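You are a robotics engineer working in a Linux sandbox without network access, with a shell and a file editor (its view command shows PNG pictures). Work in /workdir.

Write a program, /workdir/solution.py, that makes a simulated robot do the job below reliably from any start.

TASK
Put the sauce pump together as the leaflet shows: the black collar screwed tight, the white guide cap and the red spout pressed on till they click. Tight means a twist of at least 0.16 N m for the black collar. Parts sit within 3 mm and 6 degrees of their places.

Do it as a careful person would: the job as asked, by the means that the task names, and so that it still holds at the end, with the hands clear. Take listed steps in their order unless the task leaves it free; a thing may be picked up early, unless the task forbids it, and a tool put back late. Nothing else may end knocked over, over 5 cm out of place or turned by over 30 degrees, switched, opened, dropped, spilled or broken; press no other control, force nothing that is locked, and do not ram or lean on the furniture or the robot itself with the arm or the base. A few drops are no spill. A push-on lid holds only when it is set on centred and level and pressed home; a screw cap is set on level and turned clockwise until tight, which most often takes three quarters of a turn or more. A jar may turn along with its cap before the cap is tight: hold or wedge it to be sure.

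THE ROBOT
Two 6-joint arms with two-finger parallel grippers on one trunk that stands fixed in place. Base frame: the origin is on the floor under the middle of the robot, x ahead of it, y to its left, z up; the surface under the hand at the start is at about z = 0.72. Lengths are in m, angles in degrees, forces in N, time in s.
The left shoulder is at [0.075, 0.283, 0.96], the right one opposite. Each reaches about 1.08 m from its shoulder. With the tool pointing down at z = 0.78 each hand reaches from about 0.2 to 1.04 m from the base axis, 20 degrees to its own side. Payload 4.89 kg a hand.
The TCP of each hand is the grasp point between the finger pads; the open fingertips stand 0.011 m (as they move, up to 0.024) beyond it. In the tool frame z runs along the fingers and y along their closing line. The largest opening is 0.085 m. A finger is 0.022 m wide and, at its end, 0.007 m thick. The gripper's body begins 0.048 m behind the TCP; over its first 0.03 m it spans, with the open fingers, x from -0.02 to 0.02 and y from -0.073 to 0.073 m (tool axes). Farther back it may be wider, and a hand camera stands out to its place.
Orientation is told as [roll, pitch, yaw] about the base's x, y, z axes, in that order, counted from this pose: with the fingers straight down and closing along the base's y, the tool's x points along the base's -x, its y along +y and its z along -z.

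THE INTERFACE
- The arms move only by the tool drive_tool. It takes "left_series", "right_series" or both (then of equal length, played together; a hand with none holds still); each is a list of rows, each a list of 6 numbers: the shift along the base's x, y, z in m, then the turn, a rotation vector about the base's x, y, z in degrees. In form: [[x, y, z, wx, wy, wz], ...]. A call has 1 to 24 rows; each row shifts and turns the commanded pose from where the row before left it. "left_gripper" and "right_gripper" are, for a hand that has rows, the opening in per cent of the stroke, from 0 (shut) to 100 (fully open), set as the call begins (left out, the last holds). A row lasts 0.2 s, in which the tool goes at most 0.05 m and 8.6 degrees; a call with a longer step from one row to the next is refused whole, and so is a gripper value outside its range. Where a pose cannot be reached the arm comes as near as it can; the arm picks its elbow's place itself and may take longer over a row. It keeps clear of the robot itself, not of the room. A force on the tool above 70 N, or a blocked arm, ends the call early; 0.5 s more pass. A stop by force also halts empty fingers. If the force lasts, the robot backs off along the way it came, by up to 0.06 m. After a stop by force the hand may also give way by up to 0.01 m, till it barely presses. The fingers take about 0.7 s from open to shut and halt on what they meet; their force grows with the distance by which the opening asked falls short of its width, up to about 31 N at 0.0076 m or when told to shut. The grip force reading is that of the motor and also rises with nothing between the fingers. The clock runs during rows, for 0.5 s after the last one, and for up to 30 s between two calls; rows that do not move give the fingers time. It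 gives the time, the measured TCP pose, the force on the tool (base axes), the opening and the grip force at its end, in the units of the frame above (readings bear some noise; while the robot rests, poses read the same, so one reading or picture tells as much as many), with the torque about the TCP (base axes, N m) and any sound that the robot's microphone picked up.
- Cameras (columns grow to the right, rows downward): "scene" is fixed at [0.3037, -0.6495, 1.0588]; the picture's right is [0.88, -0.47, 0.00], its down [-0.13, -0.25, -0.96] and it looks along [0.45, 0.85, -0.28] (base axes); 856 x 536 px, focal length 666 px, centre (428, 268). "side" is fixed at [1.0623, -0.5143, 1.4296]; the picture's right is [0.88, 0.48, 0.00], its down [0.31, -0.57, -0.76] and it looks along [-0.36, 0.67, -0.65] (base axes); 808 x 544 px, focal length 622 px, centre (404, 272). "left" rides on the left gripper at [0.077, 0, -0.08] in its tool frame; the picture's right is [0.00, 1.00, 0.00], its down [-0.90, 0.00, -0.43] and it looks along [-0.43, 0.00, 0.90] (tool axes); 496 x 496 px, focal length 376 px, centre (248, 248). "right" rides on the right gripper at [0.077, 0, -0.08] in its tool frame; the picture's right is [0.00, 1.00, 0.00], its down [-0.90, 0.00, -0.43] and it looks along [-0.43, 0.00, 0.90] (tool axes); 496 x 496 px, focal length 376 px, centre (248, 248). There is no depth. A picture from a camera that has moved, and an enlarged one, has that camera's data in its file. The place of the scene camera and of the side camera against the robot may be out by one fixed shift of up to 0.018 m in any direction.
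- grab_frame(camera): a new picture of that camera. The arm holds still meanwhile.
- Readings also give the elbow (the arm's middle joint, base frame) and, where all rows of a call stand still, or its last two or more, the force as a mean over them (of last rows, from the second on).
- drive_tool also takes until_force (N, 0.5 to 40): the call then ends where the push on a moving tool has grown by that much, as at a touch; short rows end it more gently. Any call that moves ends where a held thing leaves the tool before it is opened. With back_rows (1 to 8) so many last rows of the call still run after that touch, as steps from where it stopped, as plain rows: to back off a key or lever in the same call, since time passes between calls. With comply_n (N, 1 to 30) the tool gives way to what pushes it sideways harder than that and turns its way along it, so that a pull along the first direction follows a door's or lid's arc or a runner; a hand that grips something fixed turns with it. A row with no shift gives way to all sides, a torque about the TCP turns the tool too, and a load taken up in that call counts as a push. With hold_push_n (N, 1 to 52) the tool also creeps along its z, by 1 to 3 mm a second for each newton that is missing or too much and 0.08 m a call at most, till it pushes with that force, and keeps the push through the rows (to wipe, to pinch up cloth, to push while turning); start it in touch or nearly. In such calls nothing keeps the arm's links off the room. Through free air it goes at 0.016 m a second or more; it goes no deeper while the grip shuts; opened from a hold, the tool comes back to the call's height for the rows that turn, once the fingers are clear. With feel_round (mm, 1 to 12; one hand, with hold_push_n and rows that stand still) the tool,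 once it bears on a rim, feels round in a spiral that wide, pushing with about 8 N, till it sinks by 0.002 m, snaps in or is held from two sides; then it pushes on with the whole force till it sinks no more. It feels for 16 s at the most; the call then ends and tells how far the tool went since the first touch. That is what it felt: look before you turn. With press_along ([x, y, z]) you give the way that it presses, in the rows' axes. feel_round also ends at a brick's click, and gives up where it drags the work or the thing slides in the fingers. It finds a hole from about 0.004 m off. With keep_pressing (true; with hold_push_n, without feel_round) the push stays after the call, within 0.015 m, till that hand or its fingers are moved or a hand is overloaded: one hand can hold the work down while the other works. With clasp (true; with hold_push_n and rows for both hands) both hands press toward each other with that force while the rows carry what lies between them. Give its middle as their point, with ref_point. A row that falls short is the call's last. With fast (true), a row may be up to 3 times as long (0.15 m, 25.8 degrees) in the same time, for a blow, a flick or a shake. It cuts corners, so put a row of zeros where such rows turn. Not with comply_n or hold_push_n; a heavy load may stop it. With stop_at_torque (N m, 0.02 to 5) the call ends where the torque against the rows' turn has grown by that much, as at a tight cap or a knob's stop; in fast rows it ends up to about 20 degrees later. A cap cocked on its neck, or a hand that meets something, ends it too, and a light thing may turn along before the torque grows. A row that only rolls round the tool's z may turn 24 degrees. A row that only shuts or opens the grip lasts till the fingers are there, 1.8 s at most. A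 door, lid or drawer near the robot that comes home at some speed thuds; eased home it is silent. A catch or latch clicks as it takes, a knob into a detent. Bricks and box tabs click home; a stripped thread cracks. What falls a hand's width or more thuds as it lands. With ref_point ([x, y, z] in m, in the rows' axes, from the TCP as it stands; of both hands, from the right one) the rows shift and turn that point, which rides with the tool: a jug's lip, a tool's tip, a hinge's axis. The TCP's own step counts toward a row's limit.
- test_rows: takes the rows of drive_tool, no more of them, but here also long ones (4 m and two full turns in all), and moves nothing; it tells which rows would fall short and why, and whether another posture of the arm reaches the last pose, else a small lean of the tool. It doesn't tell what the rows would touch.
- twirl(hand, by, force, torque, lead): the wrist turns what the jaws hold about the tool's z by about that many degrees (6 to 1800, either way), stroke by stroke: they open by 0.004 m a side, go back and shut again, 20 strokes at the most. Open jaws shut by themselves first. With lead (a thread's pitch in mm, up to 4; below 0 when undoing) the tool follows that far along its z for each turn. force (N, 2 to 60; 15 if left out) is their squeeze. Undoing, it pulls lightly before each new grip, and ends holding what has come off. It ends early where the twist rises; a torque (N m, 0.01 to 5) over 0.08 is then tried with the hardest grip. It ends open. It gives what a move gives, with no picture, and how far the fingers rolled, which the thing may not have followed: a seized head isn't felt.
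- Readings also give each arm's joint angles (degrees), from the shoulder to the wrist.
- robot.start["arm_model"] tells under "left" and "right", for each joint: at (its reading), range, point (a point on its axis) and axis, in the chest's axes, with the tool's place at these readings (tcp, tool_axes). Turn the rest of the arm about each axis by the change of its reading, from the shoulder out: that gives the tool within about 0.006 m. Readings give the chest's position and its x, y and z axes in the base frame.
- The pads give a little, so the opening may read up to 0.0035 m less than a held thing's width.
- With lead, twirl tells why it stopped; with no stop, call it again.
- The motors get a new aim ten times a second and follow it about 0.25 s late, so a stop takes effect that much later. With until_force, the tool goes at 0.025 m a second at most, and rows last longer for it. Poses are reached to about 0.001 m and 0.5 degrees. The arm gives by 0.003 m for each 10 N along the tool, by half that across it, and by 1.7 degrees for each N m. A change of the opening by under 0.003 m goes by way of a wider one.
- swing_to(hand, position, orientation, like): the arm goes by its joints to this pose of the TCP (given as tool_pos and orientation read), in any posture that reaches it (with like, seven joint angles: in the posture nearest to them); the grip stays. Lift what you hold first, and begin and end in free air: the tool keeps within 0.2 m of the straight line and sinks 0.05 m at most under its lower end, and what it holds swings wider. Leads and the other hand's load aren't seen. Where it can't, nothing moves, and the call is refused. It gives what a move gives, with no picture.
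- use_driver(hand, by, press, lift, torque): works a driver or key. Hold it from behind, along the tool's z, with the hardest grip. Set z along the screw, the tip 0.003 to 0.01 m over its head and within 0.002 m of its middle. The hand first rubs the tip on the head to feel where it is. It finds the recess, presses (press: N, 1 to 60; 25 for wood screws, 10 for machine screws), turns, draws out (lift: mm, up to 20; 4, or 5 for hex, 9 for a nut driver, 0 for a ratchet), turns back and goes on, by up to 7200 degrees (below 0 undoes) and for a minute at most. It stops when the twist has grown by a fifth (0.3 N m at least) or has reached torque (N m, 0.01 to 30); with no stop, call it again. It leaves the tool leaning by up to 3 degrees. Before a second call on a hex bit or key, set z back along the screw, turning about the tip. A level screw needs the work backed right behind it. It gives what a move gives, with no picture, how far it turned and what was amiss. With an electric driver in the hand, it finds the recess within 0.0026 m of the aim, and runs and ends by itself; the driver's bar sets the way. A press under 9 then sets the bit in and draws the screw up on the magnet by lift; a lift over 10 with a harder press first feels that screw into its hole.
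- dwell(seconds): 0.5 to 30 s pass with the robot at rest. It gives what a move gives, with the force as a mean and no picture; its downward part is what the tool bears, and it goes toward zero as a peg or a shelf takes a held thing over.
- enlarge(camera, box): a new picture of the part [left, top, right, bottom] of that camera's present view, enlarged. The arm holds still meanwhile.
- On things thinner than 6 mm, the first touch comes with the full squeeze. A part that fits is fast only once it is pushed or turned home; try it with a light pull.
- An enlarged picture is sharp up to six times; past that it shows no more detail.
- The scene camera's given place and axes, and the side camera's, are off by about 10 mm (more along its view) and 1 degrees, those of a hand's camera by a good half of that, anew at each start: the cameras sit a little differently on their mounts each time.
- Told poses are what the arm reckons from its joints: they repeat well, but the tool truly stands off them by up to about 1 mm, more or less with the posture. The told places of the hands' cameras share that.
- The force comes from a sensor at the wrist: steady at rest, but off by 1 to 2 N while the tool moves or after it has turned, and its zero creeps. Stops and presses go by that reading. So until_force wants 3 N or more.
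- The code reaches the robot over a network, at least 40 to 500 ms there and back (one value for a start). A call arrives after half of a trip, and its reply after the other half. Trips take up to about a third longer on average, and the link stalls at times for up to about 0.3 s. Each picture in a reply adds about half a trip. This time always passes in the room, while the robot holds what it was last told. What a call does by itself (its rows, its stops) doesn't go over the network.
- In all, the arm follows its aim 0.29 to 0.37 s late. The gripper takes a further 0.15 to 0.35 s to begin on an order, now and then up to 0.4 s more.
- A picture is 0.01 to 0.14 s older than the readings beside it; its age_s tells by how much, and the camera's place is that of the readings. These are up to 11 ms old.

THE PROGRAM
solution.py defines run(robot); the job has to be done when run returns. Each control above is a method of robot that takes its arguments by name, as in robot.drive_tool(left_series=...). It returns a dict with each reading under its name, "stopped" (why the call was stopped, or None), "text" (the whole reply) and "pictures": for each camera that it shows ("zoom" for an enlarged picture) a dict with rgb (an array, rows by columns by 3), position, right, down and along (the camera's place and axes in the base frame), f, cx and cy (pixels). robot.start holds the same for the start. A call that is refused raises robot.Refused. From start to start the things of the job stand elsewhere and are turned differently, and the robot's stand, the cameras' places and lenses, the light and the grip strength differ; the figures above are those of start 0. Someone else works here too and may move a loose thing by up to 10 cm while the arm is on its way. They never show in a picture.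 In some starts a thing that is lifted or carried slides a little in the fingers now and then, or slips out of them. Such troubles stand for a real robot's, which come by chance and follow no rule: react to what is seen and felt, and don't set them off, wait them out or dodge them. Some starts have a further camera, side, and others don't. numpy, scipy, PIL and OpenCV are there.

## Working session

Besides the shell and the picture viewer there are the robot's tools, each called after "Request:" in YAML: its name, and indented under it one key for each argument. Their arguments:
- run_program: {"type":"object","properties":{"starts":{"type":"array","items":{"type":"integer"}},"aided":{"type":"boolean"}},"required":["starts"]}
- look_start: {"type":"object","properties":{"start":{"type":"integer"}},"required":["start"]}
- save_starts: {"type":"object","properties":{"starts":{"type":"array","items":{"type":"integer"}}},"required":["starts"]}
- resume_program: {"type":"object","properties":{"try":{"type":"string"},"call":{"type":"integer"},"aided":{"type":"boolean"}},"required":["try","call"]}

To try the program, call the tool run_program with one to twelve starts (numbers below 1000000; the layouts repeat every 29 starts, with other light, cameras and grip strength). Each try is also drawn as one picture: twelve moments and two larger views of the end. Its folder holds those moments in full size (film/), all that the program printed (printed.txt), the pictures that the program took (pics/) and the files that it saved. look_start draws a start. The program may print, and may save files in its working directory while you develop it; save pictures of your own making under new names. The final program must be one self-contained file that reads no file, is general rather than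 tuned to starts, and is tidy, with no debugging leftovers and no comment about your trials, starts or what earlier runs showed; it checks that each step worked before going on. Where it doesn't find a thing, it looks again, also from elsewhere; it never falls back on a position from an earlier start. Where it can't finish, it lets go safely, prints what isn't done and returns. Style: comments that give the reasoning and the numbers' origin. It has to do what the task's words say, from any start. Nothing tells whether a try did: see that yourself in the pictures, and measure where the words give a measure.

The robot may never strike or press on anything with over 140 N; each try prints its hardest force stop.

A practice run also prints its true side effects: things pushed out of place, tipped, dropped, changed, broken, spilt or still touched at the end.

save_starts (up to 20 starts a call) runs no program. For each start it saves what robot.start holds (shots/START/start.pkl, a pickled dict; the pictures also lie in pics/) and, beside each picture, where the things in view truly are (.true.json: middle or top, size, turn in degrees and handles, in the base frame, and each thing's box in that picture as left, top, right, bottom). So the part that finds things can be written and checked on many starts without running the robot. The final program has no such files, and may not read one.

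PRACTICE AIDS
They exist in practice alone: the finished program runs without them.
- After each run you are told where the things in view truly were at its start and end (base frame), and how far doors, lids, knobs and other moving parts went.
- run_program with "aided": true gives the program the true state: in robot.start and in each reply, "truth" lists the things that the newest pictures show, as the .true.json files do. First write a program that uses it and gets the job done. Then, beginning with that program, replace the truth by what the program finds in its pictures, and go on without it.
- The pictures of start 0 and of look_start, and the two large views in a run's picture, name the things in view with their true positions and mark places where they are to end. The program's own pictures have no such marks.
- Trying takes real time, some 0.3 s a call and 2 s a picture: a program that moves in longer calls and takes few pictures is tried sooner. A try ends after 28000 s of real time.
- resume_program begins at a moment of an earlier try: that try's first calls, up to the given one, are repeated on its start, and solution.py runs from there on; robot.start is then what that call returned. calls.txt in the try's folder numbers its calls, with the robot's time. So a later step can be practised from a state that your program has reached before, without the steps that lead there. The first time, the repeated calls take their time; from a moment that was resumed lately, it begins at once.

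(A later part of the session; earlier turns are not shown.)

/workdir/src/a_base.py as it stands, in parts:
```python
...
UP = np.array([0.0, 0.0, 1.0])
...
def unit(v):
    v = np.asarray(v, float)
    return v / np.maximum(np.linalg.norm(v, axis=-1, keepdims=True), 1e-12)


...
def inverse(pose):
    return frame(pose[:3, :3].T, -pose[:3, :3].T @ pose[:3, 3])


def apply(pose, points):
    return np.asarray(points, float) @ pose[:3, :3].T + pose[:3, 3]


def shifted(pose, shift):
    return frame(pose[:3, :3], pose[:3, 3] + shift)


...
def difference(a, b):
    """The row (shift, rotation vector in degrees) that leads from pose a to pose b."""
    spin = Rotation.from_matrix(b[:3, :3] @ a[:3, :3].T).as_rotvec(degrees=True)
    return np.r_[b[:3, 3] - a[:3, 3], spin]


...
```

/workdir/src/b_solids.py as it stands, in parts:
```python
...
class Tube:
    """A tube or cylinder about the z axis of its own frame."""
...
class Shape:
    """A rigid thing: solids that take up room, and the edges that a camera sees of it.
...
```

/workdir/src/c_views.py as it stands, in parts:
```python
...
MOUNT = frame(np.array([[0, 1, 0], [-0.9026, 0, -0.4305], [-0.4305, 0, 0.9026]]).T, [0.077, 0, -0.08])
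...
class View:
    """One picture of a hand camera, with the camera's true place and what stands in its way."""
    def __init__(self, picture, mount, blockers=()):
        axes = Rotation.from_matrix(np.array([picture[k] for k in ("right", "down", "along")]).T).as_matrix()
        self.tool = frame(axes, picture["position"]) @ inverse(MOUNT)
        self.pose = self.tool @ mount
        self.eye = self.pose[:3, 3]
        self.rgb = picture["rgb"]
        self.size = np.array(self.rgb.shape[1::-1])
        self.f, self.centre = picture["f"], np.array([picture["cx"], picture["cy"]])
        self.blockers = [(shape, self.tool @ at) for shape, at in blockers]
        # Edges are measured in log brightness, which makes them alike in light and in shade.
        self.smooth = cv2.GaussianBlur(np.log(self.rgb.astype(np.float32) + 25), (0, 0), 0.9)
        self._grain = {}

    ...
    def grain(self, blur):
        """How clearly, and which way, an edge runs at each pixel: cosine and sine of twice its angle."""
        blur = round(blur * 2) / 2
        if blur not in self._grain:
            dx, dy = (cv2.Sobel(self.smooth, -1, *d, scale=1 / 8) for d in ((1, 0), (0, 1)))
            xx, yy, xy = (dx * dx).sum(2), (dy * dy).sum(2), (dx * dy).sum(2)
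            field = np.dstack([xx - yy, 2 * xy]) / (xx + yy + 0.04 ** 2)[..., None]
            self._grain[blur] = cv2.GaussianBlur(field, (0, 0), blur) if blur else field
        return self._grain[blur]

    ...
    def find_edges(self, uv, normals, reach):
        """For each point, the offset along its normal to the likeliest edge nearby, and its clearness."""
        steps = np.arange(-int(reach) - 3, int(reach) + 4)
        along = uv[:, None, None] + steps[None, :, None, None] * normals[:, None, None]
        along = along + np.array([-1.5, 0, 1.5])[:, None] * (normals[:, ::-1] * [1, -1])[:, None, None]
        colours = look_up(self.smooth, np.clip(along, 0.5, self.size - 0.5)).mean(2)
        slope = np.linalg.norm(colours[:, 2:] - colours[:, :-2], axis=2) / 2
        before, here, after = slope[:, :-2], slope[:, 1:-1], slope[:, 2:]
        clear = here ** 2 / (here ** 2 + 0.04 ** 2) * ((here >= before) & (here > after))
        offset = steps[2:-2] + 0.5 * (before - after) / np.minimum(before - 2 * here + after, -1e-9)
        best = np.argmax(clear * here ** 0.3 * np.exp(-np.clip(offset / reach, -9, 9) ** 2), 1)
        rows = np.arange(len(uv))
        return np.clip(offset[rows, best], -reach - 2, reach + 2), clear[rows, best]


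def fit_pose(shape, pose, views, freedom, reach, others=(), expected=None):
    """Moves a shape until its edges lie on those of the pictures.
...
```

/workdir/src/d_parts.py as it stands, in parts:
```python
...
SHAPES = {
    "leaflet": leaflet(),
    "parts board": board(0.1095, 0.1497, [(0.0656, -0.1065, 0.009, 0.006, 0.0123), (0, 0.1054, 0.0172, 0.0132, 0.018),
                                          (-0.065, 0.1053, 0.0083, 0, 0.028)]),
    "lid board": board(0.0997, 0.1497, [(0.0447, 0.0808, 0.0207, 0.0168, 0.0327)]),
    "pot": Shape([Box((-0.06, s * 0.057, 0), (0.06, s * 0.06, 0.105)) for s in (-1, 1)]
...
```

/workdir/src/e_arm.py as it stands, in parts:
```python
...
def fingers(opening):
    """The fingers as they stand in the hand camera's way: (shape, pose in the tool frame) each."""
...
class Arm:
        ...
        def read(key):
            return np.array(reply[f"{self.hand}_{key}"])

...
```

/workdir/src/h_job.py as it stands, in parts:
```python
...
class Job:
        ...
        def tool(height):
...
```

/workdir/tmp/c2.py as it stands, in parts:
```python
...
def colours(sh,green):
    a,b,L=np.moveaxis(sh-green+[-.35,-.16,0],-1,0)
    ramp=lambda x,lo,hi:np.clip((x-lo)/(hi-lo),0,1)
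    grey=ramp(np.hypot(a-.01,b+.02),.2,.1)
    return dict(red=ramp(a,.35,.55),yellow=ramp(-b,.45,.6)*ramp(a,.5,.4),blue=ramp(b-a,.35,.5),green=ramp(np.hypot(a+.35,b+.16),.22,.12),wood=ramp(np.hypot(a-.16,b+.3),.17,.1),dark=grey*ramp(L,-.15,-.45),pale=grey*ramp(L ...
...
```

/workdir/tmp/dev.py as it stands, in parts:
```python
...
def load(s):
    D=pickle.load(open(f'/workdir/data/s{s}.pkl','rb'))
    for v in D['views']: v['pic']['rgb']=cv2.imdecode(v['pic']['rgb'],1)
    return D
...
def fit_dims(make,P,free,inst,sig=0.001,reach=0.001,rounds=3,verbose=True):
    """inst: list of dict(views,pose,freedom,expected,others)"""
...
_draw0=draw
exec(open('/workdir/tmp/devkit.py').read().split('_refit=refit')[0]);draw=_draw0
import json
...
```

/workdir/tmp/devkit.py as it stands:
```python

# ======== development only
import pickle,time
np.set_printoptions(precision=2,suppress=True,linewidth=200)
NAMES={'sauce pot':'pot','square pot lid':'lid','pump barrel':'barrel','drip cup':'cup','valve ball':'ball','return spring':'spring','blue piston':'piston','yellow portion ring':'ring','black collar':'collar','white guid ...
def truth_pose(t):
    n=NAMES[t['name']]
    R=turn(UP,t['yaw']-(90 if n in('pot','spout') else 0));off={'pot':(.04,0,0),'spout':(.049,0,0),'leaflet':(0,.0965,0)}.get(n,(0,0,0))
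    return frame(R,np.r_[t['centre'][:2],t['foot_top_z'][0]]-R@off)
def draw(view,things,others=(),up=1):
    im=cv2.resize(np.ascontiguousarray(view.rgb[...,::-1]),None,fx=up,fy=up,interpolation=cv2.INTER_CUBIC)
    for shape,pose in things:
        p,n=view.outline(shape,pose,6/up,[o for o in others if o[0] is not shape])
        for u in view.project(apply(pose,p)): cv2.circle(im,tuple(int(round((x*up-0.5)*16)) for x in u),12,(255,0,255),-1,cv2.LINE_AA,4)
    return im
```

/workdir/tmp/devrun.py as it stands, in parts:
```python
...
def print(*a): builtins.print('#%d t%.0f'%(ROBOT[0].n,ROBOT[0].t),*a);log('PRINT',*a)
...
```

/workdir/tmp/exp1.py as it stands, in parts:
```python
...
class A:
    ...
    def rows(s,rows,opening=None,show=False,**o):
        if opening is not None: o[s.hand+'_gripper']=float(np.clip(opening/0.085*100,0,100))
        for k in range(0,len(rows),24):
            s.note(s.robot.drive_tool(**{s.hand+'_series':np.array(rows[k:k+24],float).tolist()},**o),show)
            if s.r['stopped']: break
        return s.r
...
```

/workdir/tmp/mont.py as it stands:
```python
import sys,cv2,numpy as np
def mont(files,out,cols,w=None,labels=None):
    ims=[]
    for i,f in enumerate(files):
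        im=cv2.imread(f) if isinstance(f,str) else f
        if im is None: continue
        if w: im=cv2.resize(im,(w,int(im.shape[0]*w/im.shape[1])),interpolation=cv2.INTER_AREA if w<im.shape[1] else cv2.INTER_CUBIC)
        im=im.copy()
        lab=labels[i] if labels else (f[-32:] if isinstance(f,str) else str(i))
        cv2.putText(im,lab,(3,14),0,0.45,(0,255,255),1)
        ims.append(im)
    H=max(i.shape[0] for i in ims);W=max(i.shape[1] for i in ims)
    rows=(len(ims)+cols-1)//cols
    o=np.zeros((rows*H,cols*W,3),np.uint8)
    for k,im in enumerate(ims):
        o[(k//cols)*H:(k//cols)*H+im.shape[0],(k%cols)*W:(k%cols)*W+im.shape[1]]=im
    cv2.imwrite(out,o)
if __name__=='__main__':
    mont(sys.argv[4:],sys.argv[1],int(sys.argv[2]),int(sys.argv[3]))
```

```bash
cd /workdir; cat >> tmp/dev.py <<'E'
def loadfit(path):
    F=pickle.load(open(path,'rb'));V=[]
    for d in F['views']:
        mount=inverse(d['tool'])@d['pose'];nom=d['tool']@MOUNT
        v=View(dict(right=nom[:3,0],down=nom[:3,1],along=nom[:3,2],position=nom[:3,3],rgb=cv2.imdecode(d['rgb'],1),f=d['f'],cx=d['centre'][0],cy=d['centre'][1]),mount,fingers(d['opening']));v.mount=mount;V.append(v)
    F['views']=V;F['others']=[(SHAPES[n],p) for n,p in list(F['poses'].items())+F['loads'] if n!=F['name']]
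    return F
def centre(n,p): return apply(p,{'pot':(.04,0,.0525),'spout':(.049,0,.0135)}.get(n,SHAPES[n].middle))
E
sed -i "s/\.split('_refit=refit')\[0\]//" tmp/dev.py
cat > tmp/a1.py <<'E'
exec(open('tmp/dev.py').read())
for run in sys.argv[1:]:
  print(run);rows=[]
  for f in sorted(glob.glob(f'runs/{run}/f???.pkl')):
    F=loadfit(f)
    if F['share']<.5 or not F['truth'] or F['name'] in('ball',): continue
    for v in F['views']:
        if v.tool[1,3]<-.1 and F['views'][0].mount[0,3]!=m0[0,3]: continue
        if not rows: m0=v.mount;print('mount',difference(MOUNT,m0)*[1e3,1e3,1e3,1,1,1])
        if abs(v.mount[0,3]-m0[0,3])>1e-7: continue
        p,sh=fit_pose(SHAPES[F['name']],F['found'],[v],[.01,.01,.01,3,3,3],.001,F['others'])
        e=(centre(F['name'],p)-F['truth']['centre'])*1e3;c=centre(F['name'],p)-v.eye;d=np.linalg.norm(c)
        rows.append((F['name'],d*1e3,e@unit(c),*(e-unit(c)*(e@unit(c)))@v.pose[:3,:2],*(unit(c)@v.pose[:3,:2])))
  for n in SHAPES:
    r=[x for x in rows if x[0]==n]
    if r: print('%7s'%n,' '.join('%.0f:%.1f'%(x[1],x[2]) for x in sorted(r)))
  a=np.array([x[1:] for x in rows]);print('lateral mean',a[:,2:4].mean(0),'sd',a[:,2:4].std(0),'depth fit',np.polyfit(a[:,0],a[:,1],1)*[100,1])
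E
export OMP_NUM_THREADS=1 OPENBLAS_NUM_THREADS=1; python3 tmp/a1.py 015_start1 015_start3 015_start0
```

```text
015_start1
mount [-9.56 -2.65  4.58  0.23  0.18  0.58]
    pot 179:-0.6 179:-0.3 182:-0.1 182:-0.2 230:0.1 230:0.1
    lid 118:0.4 118:0.3 170:-0.1 170:0.4 251:0.4 252:0.1 295:-0.0
 barrel 111:-0.1 157:0.4 158:0.9 165:0.8 219:0.7 224:0.8 226:0.7 228:0.5 229:0.5 230:0.9 230:0.5 230:1.2 275:0.4 286:0.7 286:0.6 287:0.4
 collar 114:0.6 115:-0.5 165:2.2 168:2.0 169:2.5 190:1.8 192:2.8 193:2.8 195:2.4
 spring 135:0.1 138:2.9 139:2.3 139:3.2 190:0.6 193:2.5
 piston 128:1.5 177:-1.3 207:-1.7 207:-2.1 210:0.7
    cap 117:-0.0 168:0.4 169:0.1 169:0.3 183:0.3 184:0.5 184:0.1
   ring 118:1.2 169:0.7 171:1.2 177:0.9 178:1.2
    cup 111:0.5 111:0.2 111:0.4 111:0.3 160:1.3 163:1.3 164:0.7 193:1.5 193:1.5 194:1.9 195:1.5
  spout 100:1.7 150:2.6 156:1.2 156:2.5 234:1.8 234:1.2 234:3.3 235:2.9
lateral mean [ 0.01 -1.44] sd [0.35 0.47] depth fit [-0.1   1.08]
015_start3
mount [-6.75 -5.25  4.43 -0.03  0.63  0.3 ]
    pot 183:0.3 233:-0.4 240:-1.1
    lid 119:0.6 119:0.5 120:0.1 172:0.3 172:0.2 173:0.1 252:0.6 253:0.3 253:0.7 253:0.3 285:0.4
 barrel 159:-0.0 214:0.6 216:0.7 228:0.7 229:0.8 229:0.6 230:0.6 233:0.7 274:0.4 277:0.4 278:0.5 278:0.3 288:0.3
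 collar 115:0.8 115:0.8 167:1.7 174:2.2 191:0.3 192:1.9 194:1.9 194:2.0
 spring 136:2.3 137:1.8 137:1.7 138:2.4 139:5.0 193:4.2 207:0.8 207:3.8 211:3.7 215:7.0
 piston 128:1.7 180:-0.5 182:0.4 205:0.0 206:0.3 207:-0.8 209:-1.1 210:-0.2
    cap 116:0.8 168:0.3 169:0.8 185:0.0 186:0.5
   ring 118:0.2 170:0.6 171:0.7 178:0.5 178:0.5
    cup 113:1.1 165:0.7 166:0.7 193:0.7 194:1.2
  spout 104:0.0 158:1.3
lateral mean [0.05 0.3 ] sd [0.4  0.49] depth fit [-0.39  1.65]
015_start0
mount [ 0.86 -1.21  7.09  0.01  0.35 -0.02]
    pot 236:0.0
    lid 121:0.3 171:0.4 173:0.6 252:0.1 252:0.5 284:0.3
 barrel 161:1.0 215:0.8 216:0.6 229:0.6 229:0.6 229:0.7 230:0.7
 collar 118:1.9 118:1.2 170:2.1 192:0.4 194:2.2
lateral mean [0.07 0.23] sd [0.32 0.33] depth fit [-0.62  2.03]
```

```bash
cd /workdir; python3 tmp/mont.py tmp/m.jpg 3 496 runs/015_start3/f035_spring.jpg runs/015_start3/f039_spring.jpg runs/015_start1/f033_spring.jpg runs/015_start3/f003_pot.jpg runs/015_start1/f060_pot.jpg runs/015_start0/f017_collar.jpg
```

```text
(no output)
```

View /workdir/tmp/m.jpg

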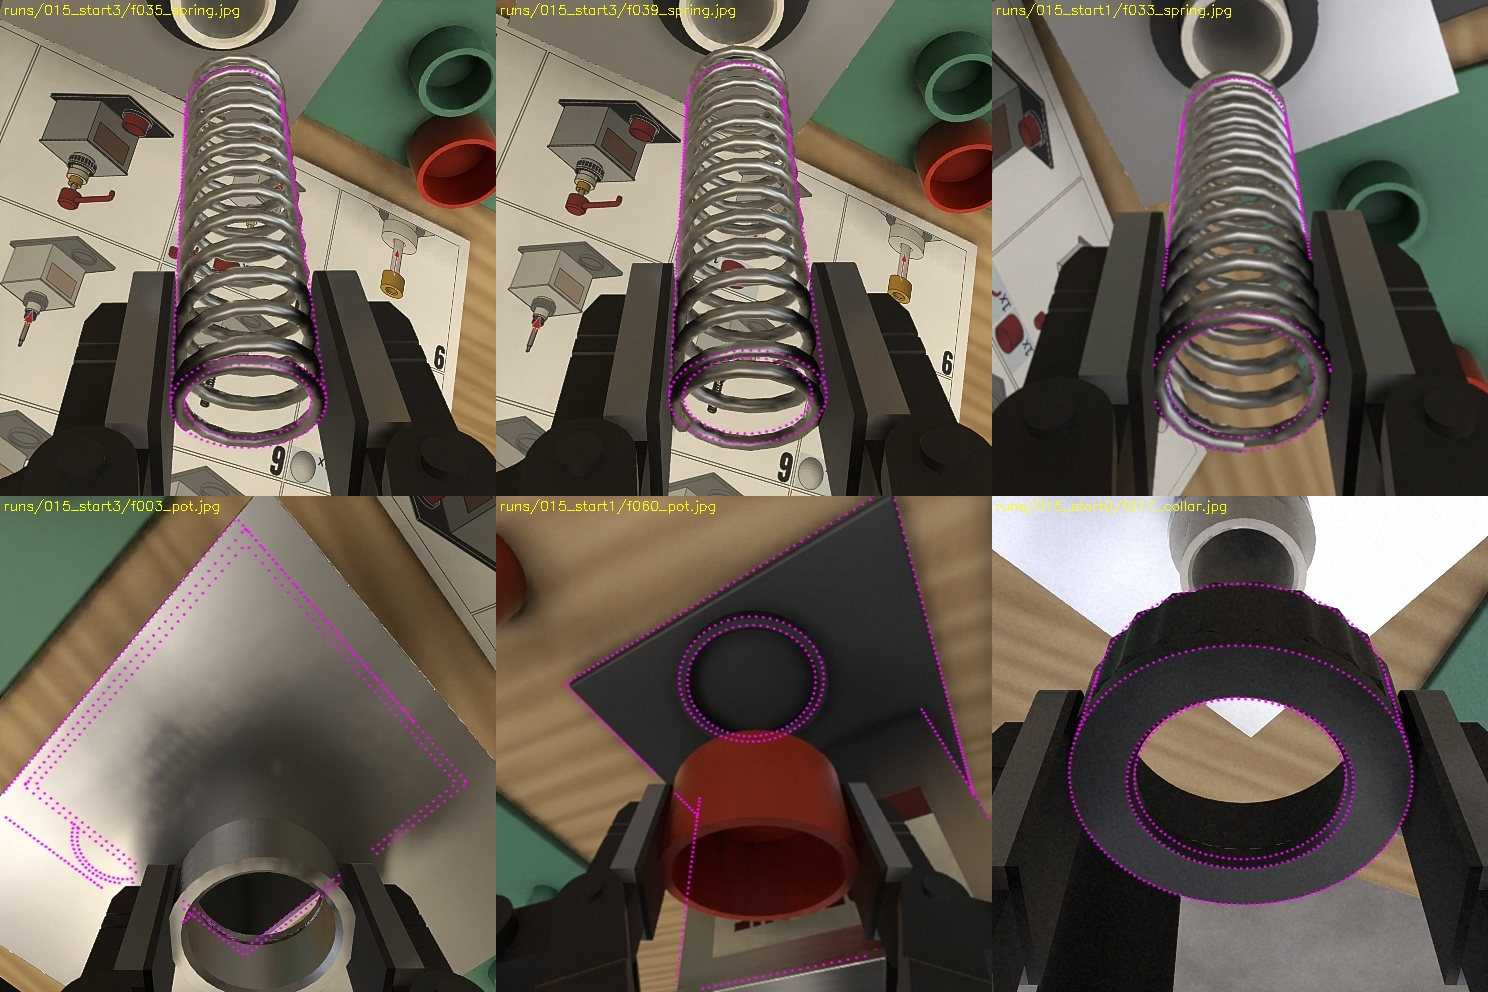

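```bash
cd /workdir; python3 - <<'E'
p='src/c_views.py';s=open(p).read()
s=s.replace('''        self.smooth = cv2.GaussianBlur(np.log(self.rgb.astype(np.float32) + 25), (0, 0), 0.9)
''','''        self.smooth = cv2.GaussianBlur(self.rgb.astype(np.float32) + 25, (0, 0), 0.9)
''')
s=s.replace("cv2.Sobel(self.smooth, -1","cv2.Sobel(np.log(self.smooth), -1")
s=s.replace('''        slope = np.linalg.norm(colours[:, 2:] - colours[:, :-2], axis=2) / 2
        before, here, after = slope[:, :-2], slope[:, 1:-1], slope[:, 2:]
        clear = here ** 2 / (here ** 2 + 0.04 ** 2) * ((here >= before) & (here > after))
''','''        slope = np.linalg.norm(colours[:, 2:] - colours[:, :-2], axis=2)
        before, here, after = slope[:, :-2], slope[:, 1:-1], slope[:, 2:]
        contrast = np.linalg.norm(np.log(colours[:, 3:-1] / colours[:, 1:-3]), axis=2) / 2
        clear = contrast ** 2 / (contrast ** 2 + 0.04 ** 2) * ((here >= before) & (here > after))
''').replace("clear * here ** 0.3","clear * contrast ** 0.3")
s=s.replace("        # Edges are measured in log brightness, which makes them alike in light and in shade.\n","")
s=s.replace('''        contrast = np''','''        # Contrast is taken in log brightness, which makes edges alike in light and in shade.
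        contrast = np''')
open(p,'w').write(s)
E
export OMP_NUM_THREADS=1 OPENBLAS_NUM_THREADS=1; python3 tmp/a1.py 015_start1 015_start3 015_start0
```

```text
015_start1
mount [-9.56 -2.65  4.58  0.23  0.18  0.58]
    pot 178:-0.8 179:-0.4 182:-0.2 182:-0.3 230:0.1 230:0.1
    lid 118:0.4 118:0.4 170:0.0 170:0.5 252:0.7 252:0.2 295:0.3
 barrel 111:0.2 157:0.4 158:0.9 165:0.8 219:0.8 224:0.7 226:0.8 228:0.7 229:0.6 230:1.0 230:1.2 230:0.8 275:0.7 286:1.0 287:0.8 287:0.6
 collar 114:0.6 115:-0.6 165:2.3 168:1.7 169:2.3 190:1.7 192:2.6 193:2.8 195:2.4
 spring 135:0.2 138:2.9 138:2.1 139:2.9 190:0.5 193:2.6
 piston 127:1.1 178:-0.9 208:-1.3 208:-1.2 210:0.4
    cap 117:-0.0 168:0.6 169:0.2 169:0.5 183:0.5 184:0.7 184:0.2
   ring 118:0.7 169:0.7 170:0.7 177:0.9 178:1.2
    cup 111:0.5 111:0.3 111:0.4 111:0.3 160:1.1 163:1.3 164:0.8 193:1.5 193:1.4 194:1.8 195:1.5
  spout 100:1.6 150:2.5 156:2.3 156:1.1 233:1.5 233:1.0 234:2.8 234:2.2
lateral mean [ 0.   -1.44] sd [0.36 0.47] depth fit [-0.01  0.89]
015_start3
mount [-6.75 -5.25  4.43 -0.03  0.63  0.3 ]
    pot 183:0.2 233:-0.5 240:-1.1
    lid 119:0.6 119:0.5 120:0.2 172:0.3 173:0.2 173:0.2 252:0.6 253:0.3 253:0.9 253:0.5 285:0.4
 barrel 159:0.0 214:0.5 216:0.6 228:0.7 229:0.8 229:0.6 230:0.6 233:0.7 274:0.4 277:0.4 278:0.5 278:0.4 288:0.3
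 collar 115:0.8 115:0.8 167:1.7 174:2.2 191:0.3 192:1.9 194:1.9 194:2.0
 spring 136:2.2 137:1.7 138:2.7 138:2.4 139:5.0 193:4.1 207:0.8 207:3.7 210:3.3 215:7.2
 piston 128:1.7 180:-0.6 182:0.4 205:0.2 206:0.3 207:-0.9 210:-0.8 210:-0.2
    cap 116:0.9 168:0.3 169:0.8 185:0.0 186:0.4
   ring 118:0.2 169:0.4 171:0.6 178:0.4 178:0.4
    cup 113:1.1 165:0.7 166:0.7 193:0.7 194:1.1
  spout 104:-0.0 158:1.3
lateral mean [0.05 0.3 ] sd [0.4  0.49] depth fit [-0.38  1.65]
015_start0
mount [ 0.86 -1.21  7.09  0.01  0.35 -0.02]
    pot 236:0.0
    lid 121:0.3 171:0.4 173:0.7 252:0.2 253:0.8 284:0.4
 barrel 161:1.0 215:0.8 216:0.5 229:0.6 229:0.6 229:0.7 230:0.7
 collar 118:1.8 118:1.2 170:2.1 192:0.5 194:2.2
lateral mean [0.06 0.23] sd [0.33 0.32] depth fit [-0.57  1.96]
```

```bash
cd /workdir; python3 - <<'E'
exec(open('tmp/dev.py').read())
ims=[]
for f,box in(('runs/015_start3/f035.pkl',(140,30,350,460)),('runs/015_start1/f040.pkl',(140,30,350,460)),('runs/015_start3/f044.pkl',(140,30,350,460))):
    v=loadfit(f)['views'][0];ims.append(cv2.resize(v.rgb[box[1]:box[3],box[0]:box[2],::-1],None,fx=2.4,fy=2.4,interpolation=cv2.INTER_CUBIC))
cv2.imwrite('tmp/m.jpg',np.hstack(ims))
E
```

```text
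(no output)
```

View /workdir/tmp/m.jpg

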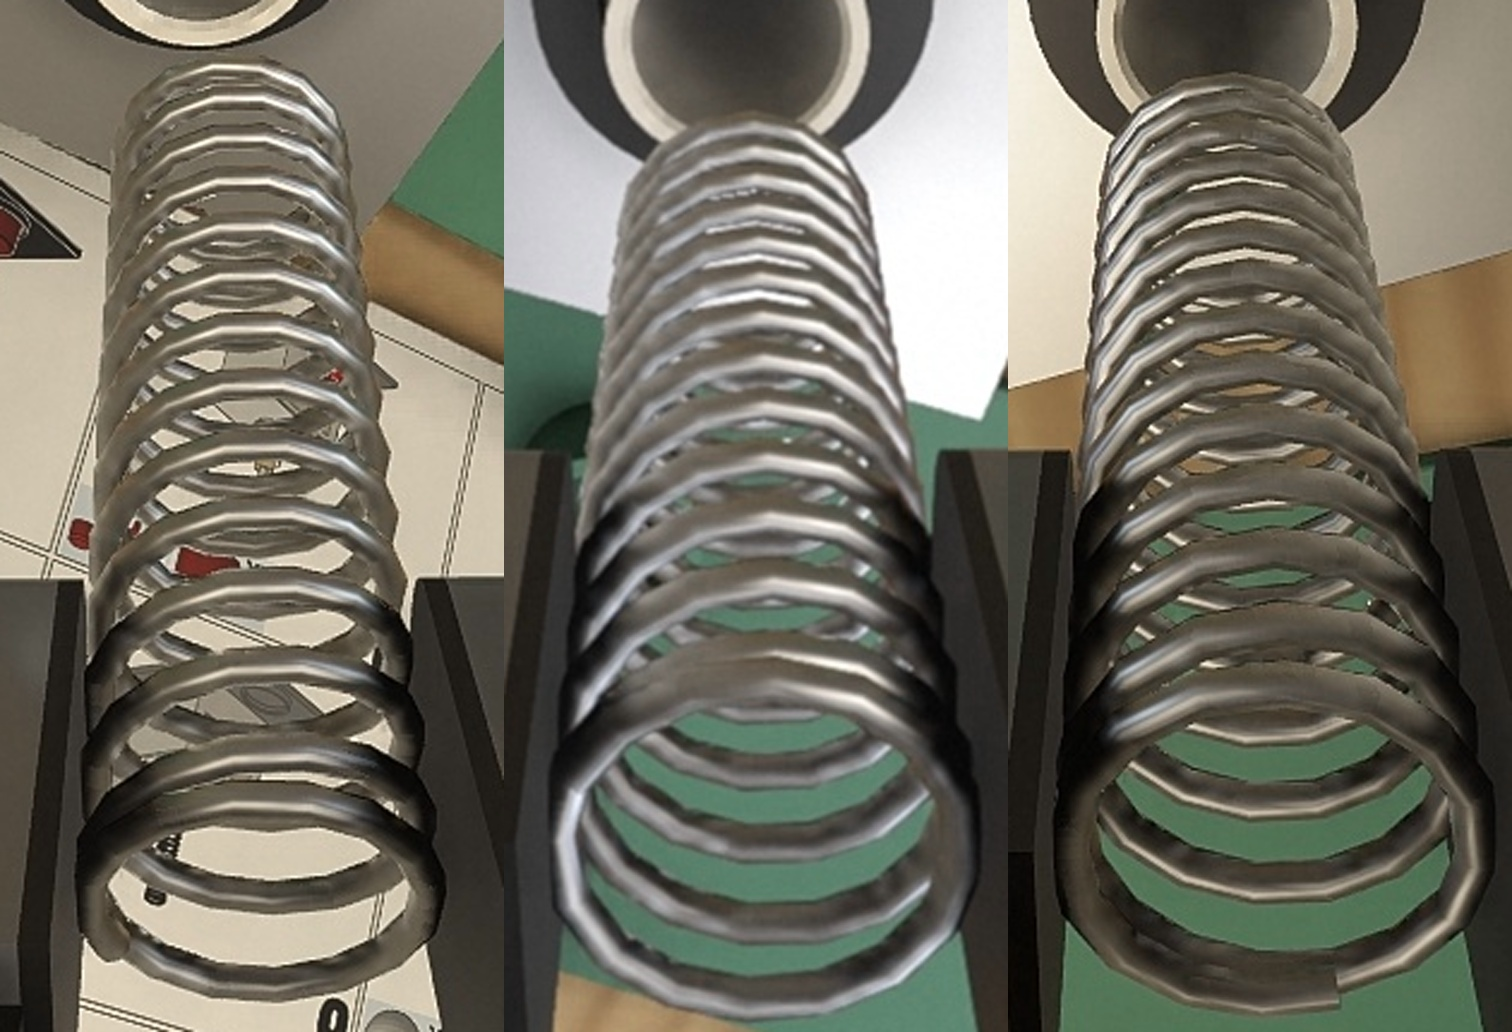

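```bash
cd /workdir; cat > tmp/a2.py <<'E'
exec(open('tmp/dev.py').read())
def instances(name):
    out=[]
    for f in sorted(glob.glob('runs/*/f???_%s.jpg'%name)):
        F=loadfit(f[:f.rindex('_')]+'.pkl')
        if F['share']<.5 or not F['truth'] or F['truth']['tilt']>1: continue
        p=F['found'];e=shifted(p,F['truth']['centre']-centre(name,p))
        for v in F['views']: out.append(dict(views=[v],pose=p,expected=shifted(e,unit(e[:3,3]-v.eye)*.0004),freedom=[.0008]*3+[.7,.7,.5],others=F['others']))
    return out
M={'collar':(lambda P:Shape([Tube(P['r'],0,P['h'],P['hole'])],[(P['r'],P['h']),(P['ch'],P['h']),(P['hole'],P['h']-P['d']),(P['rb'],P['z0'])],rods=[(UP*0,UP*.018,P['rr'])]),dict(r=.0264,h=.018,ch=.0175,hole=.0165,d=.001,rb=.0264,z0=0,rr=.0264),'r ch hole d rb rr'),
'cup':(lambda P:Shape([Tube(.0255,.0015,.03,.0224),Tube(.024,0,.003)],[(P['r'],.03),(P['i'],.03),(P['rb'],.0015),(P['ib'],.003)],rods=[(UP*.0015,UP*.03,P['rr'])]),dict(r=.0255,i=.0224,rb=.0255,ib=.0224,rr=.0255),'r i rb ib rr'),
'spring':(lambda P:Shape([Tube(.0117,.0015,.0832,.0097),Tube(.0108,0,.002,.0106)],[(P['r'],P['z0']),(P['r'],P['z1']),(P['i'],P['z2'])],rods=[(UP*.0015,UP*.0834,P['rr'])]),dict(r=.0117,z0=.0015,z1=.0834,i=.0096,z2=.083,rr=.0117),'r z0 z1 i z2 rr'),
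'ring':(lambda P:Shape([Tube(.012,0,.014,.0055)],[(P['r'],.014),(P['ch'],.014),(P['hole'],.013),(P['rb'],0)],rods=[(UP*0,UP*.014,P['rr'])]),dict(r=.012,ch=.0065,hole=.0055,rb=.012,rr=.012),'r ch hole rb rr'),
'spout':(lambda P:Shape(SHAPES['spout'].solids,[(P['r'],P['h']),(P['rb'],0),(P['t'],P['H'])],rods=[(UP*0,UP*.023,P['rr']),(np.array([.02,0,P['a']]),np.array([.108,0,P['b']]),P['w'])]),dict(r=.019,h=.023,rb=.019,t=.015,H=.027,rr=.019,a=.016,b=.0146,w=.0047),'r h rb t H rr a b w')}
for n in sys.argv[1:]:
    I=instances(n);print(n,len(I));fit_dims(M[n][0],M[n][1],M[n][2].split(),I,rounds=4)
E
export OMP_NUM_THREADS=1 OPENBLAS_NUM_THREADS=1; python3 tmp/a2.py collar cup spring ring spout;  grep 'spring' runs/015_start3/log.txt | head -8 | cut -c1-200;  python3 tmp/mont.py tmp/m.jpg 3 496 runs/015_start1/f021_collar.jpg runs/015_start1/f022_collar.jpg runs/015_start1/f025_collar.jpg runs/015_start1/f076_spout.jpg runs/015_start1/f077_spout.jpg runs/015_start1/f044_piston.jpg
```

```text
#25 t55 SURVEY 32s {'parts board': [-1, 0, 0], 'lid board': [-1, -1, 0], 'pot': [0, 0, 1], 'lid': [1, -1, 0], 'barrel': [0, -1, 1], 'collar': [0, 0, -2], 'ball': [1, 0, 1], 'spring': [0, 0, -2], 'pist
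#76 t177 SURVEY 32s {'parts board': [-1, 0, -1], 'lid board': [1, -1, 0], 'pot': [0, 0, 0], 'lid': None, 'barrel': [20, 12, 0], 'collar': [0, 0, -2], 'ball': [-151, 498, 0], 'spring': [2, 0, -1], 'pis
#136 t317 SURVEY 32s {'parts board': [-1, 0, -1], 'lid board': [-1, -1, 0], 'pot': [1, 0, 0], 'lid': [0, 0, 0], 'barrel': [1, 0, 0], 'collar': [0, 0, -2], 'ball': [1, 0, 0], 'spring': [1, 0, -1], 'pis
#243 t633 FIT f032 fetch spring share 0.50 moved [-0.1 -0.5 -0.3  0.1  0.4  0. ] at [ 870.3 -107.4  727.1] ERR [ 0.9 -0.3 -1.3] tilt 2 true 0 0.5s
#243 t633 PLAN spring ('left', 'cost 1.9 lean 15', 0.0395, True) 0.4s
#245 t636 FIT f033 pick spring share 0.59 moved [-0.4 -0.3  0.7 -0.4  0.2 -0. ] at [ 869.9 -107.7  727.8] ERR [ 0.7 -0.3 -0.6] tilt 2 true 0 0.2s
#255 t651 FIT f035 measure_load spring share 0.61 moved [ 1.6  1.5  0.4  0.5 -0.8 -0. ] at [874.  237.7 925. ] ERR [ 2.4  1.1 -0.4] tilt 1 true 2 0.4s
#260 t657 PRINT the spring caught at 0.1498Traceback (most recent call last):
  File "/workdir/tmp/a2.py", line 16, in <module>
    I=instances(n);print(n,len(I));fit_dims(M[n][0],M[n][1],M[n][2].split(),I,rounds=4)
  File "/workdir/tmp/a2.py", line 5, in instances
    F=loadfit(f[:f.rindex('_')]+'.pkl')
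  File "<string>", line 55, in loadfit
FileNotFoundError: [Errno 2] No such file or directory: 'runs/010_start0/f007.pkl'
```

View /workdir/tmp/m.jpg

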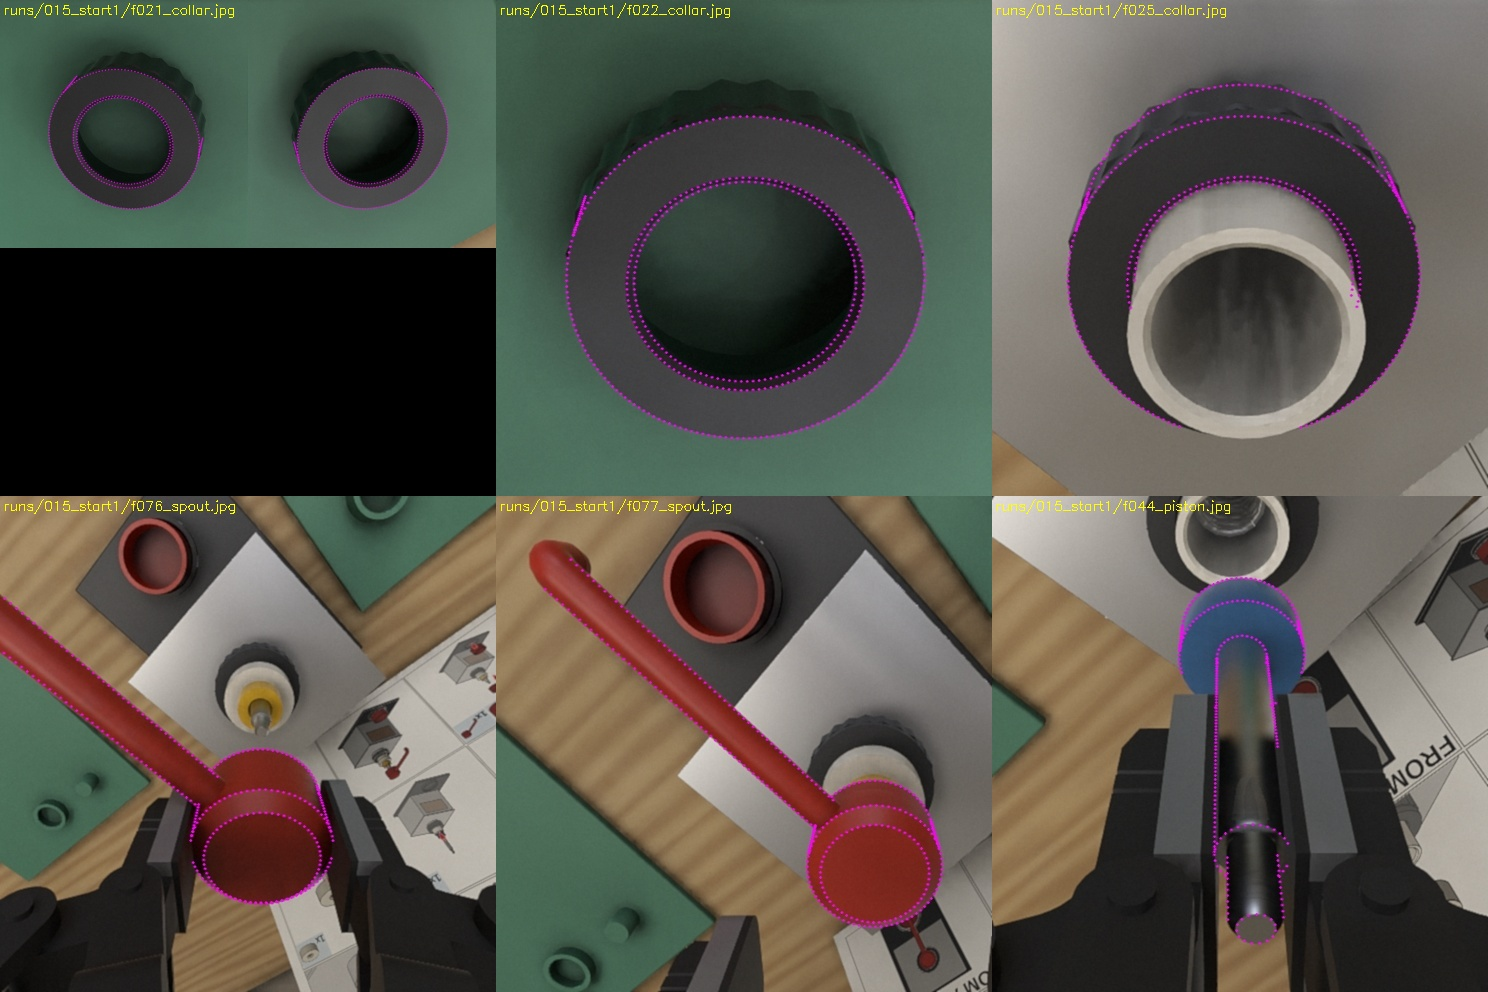

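```bash
cd /workdir; sed -i "s#runs/\*/f???_%s.jpg#runs/01[5-9]*/f???_%s.jpg#; s#others=F\['others'\]))#others=[o for o in F['others'] if o[0] not in (SHAPES['parts board'],SHAPES['lid board'])]))#" tmp/a2.py; export OMP_NUM_THREADS=1 OPENBLAS_NUM_THREADS=1; python3 tmp/a2.py collar cup spring ring spout; python3 - <<'E'
import pickle;s=pickle.load(open('shots/0/start.pkl','rb'));print(s['arm_model']['left']['range'])
E
```

```text
collar 21
0 {'r': np.float64(26.26), 'ch': np.float64(17.51), 'hole': np.float64(16.52), 'd': np.float64(1.02), 'rb': np.float64(26.38), 'rr': np.float64(26.4)} share 0.66 min 0.54
2 {'r': np.float64(26.2), 'ch': np.float64(17.52), 'hole': np.float64(16.52), 'd': np.float64(1.05), 'rb': np.float64(26.39), 'rr': np.float64(26.44)} share 0.76 min 0.63
3 {'r': np.float64(26.16), 'ch': np.float64(17.52), 'hole': np.float64(16.52), 'd': np.float64(1.03), 'rb': np.float64(26.39), 'rr': np.float64(26.45)} share 0.76 min 0.62
cup 15
0 {'r': np.float64(25.45), 'i': np.float64(22.35), 'rb': np.float64(25.47), 'ib': np.float64(22.71), 'rr': np.float64(25.49)} share 0.77 min 0.72
2 {'r': np.float64(25.44), 'i': np.float64(22.34), 'rb': np.float64(25.45), 'ib': np.float64(22.71), 'rr': np.float64(25.49)} share 0.77 min 0.72
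3 {'r': np.float64(25.43), 'i': np.float64(22.34), 'rb': np.float64(25.39), 'ib': np.float64(22.4), 'rr': np.float64(25.46)} share 0.86 min 0.82
spring 12
0 {'r': np.float64(11.73), 'z0': np.float64(1.13), 'z1': np.float64(82.57), 'i': np.float64(9.63), 'z2': np.float64(82.15), 'rr': np.float64(11.67)} share 0.54 min 0.39
2 {'r': np.float64(11.76), 'z0': np.float64(1.35), 'z1': np.float64(81.97), 'i': np.float64(9.64), 'z2': np.float64(81.58), 'rr': np.float64(11.63)} share 0.58 min 0.39
3 {'r': np.float64(11.77), 'z0': np.float64(1.38), 'z1': np.float64(81.88), 'i': np.float64(9.64), 'z2': np.float64(81.49), 'rr': np.float64(11.63)} share 0.60 min 0.39
ring 10
0 {'r': np.float64(11.97), 'ch': np.float64(6.53), 'hole': np.float64(5.51), 'rb': np.float64(11.98), 'rr': np.float64(11.93)} share 0.85 min 0.70
2 {'r': np.float64(11.97), 'ch': np.float64(6.53), 'hole': np.float64(5.51), 'rb': np.float64(11.99), 'rr': np.float64(11.93)} share 0.86 min 0.73
3 {'r': np.float64(11.97), 'ch': np.float64(6.53), 'hole': np.float64(5.51), 'rb': np.float64(11.99), 'rr': np.float64(11.95)} share 0.86 min 0.73
spout 13
0 {'r': np.float64(19.0), 'h': np.float64(22.59), 'rb': np.float64(19.02), 't': np.float64(15.02), 'H': np.float64(26.72), 'rr': np.float64(18.9), 'a': np.float64(15.65), 'b': np.float64(14.8), 'w': np.float64(4.8)} share 0.80 min 0.71
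2 {'r': np.float64(19.0), 'h': np.float64(22.47), 'rb': np.float64(19.03), 't': np.float64(15.03), 'H': np.float64(26.67), 'rr': np.float64(18.86), 'a': np.float64(15.58), 'b': np.float64(14.78), 'w': np.float64(4.82)} share 0.85 min 0.80
3 {'r': np.float64(19.0), 'h': np.float64(22.43), 'rb': np.float64(19.05), 't': np.float64(15.03), 'H': np.float64(26.63), 'rr': np.float64(18.87), 'a': np.float64(15.53), 'b': np.float64(14.74), 'w': np.float64(4.82)} share 0.85 min 0.80
[[-170.0, 170.0], [-95.0, 112.0], [0.0, 0.0], [2.0, 164.0], [-66.0, 273.0], [-170.0, 170.0], [-175.0, 175.0]]
```

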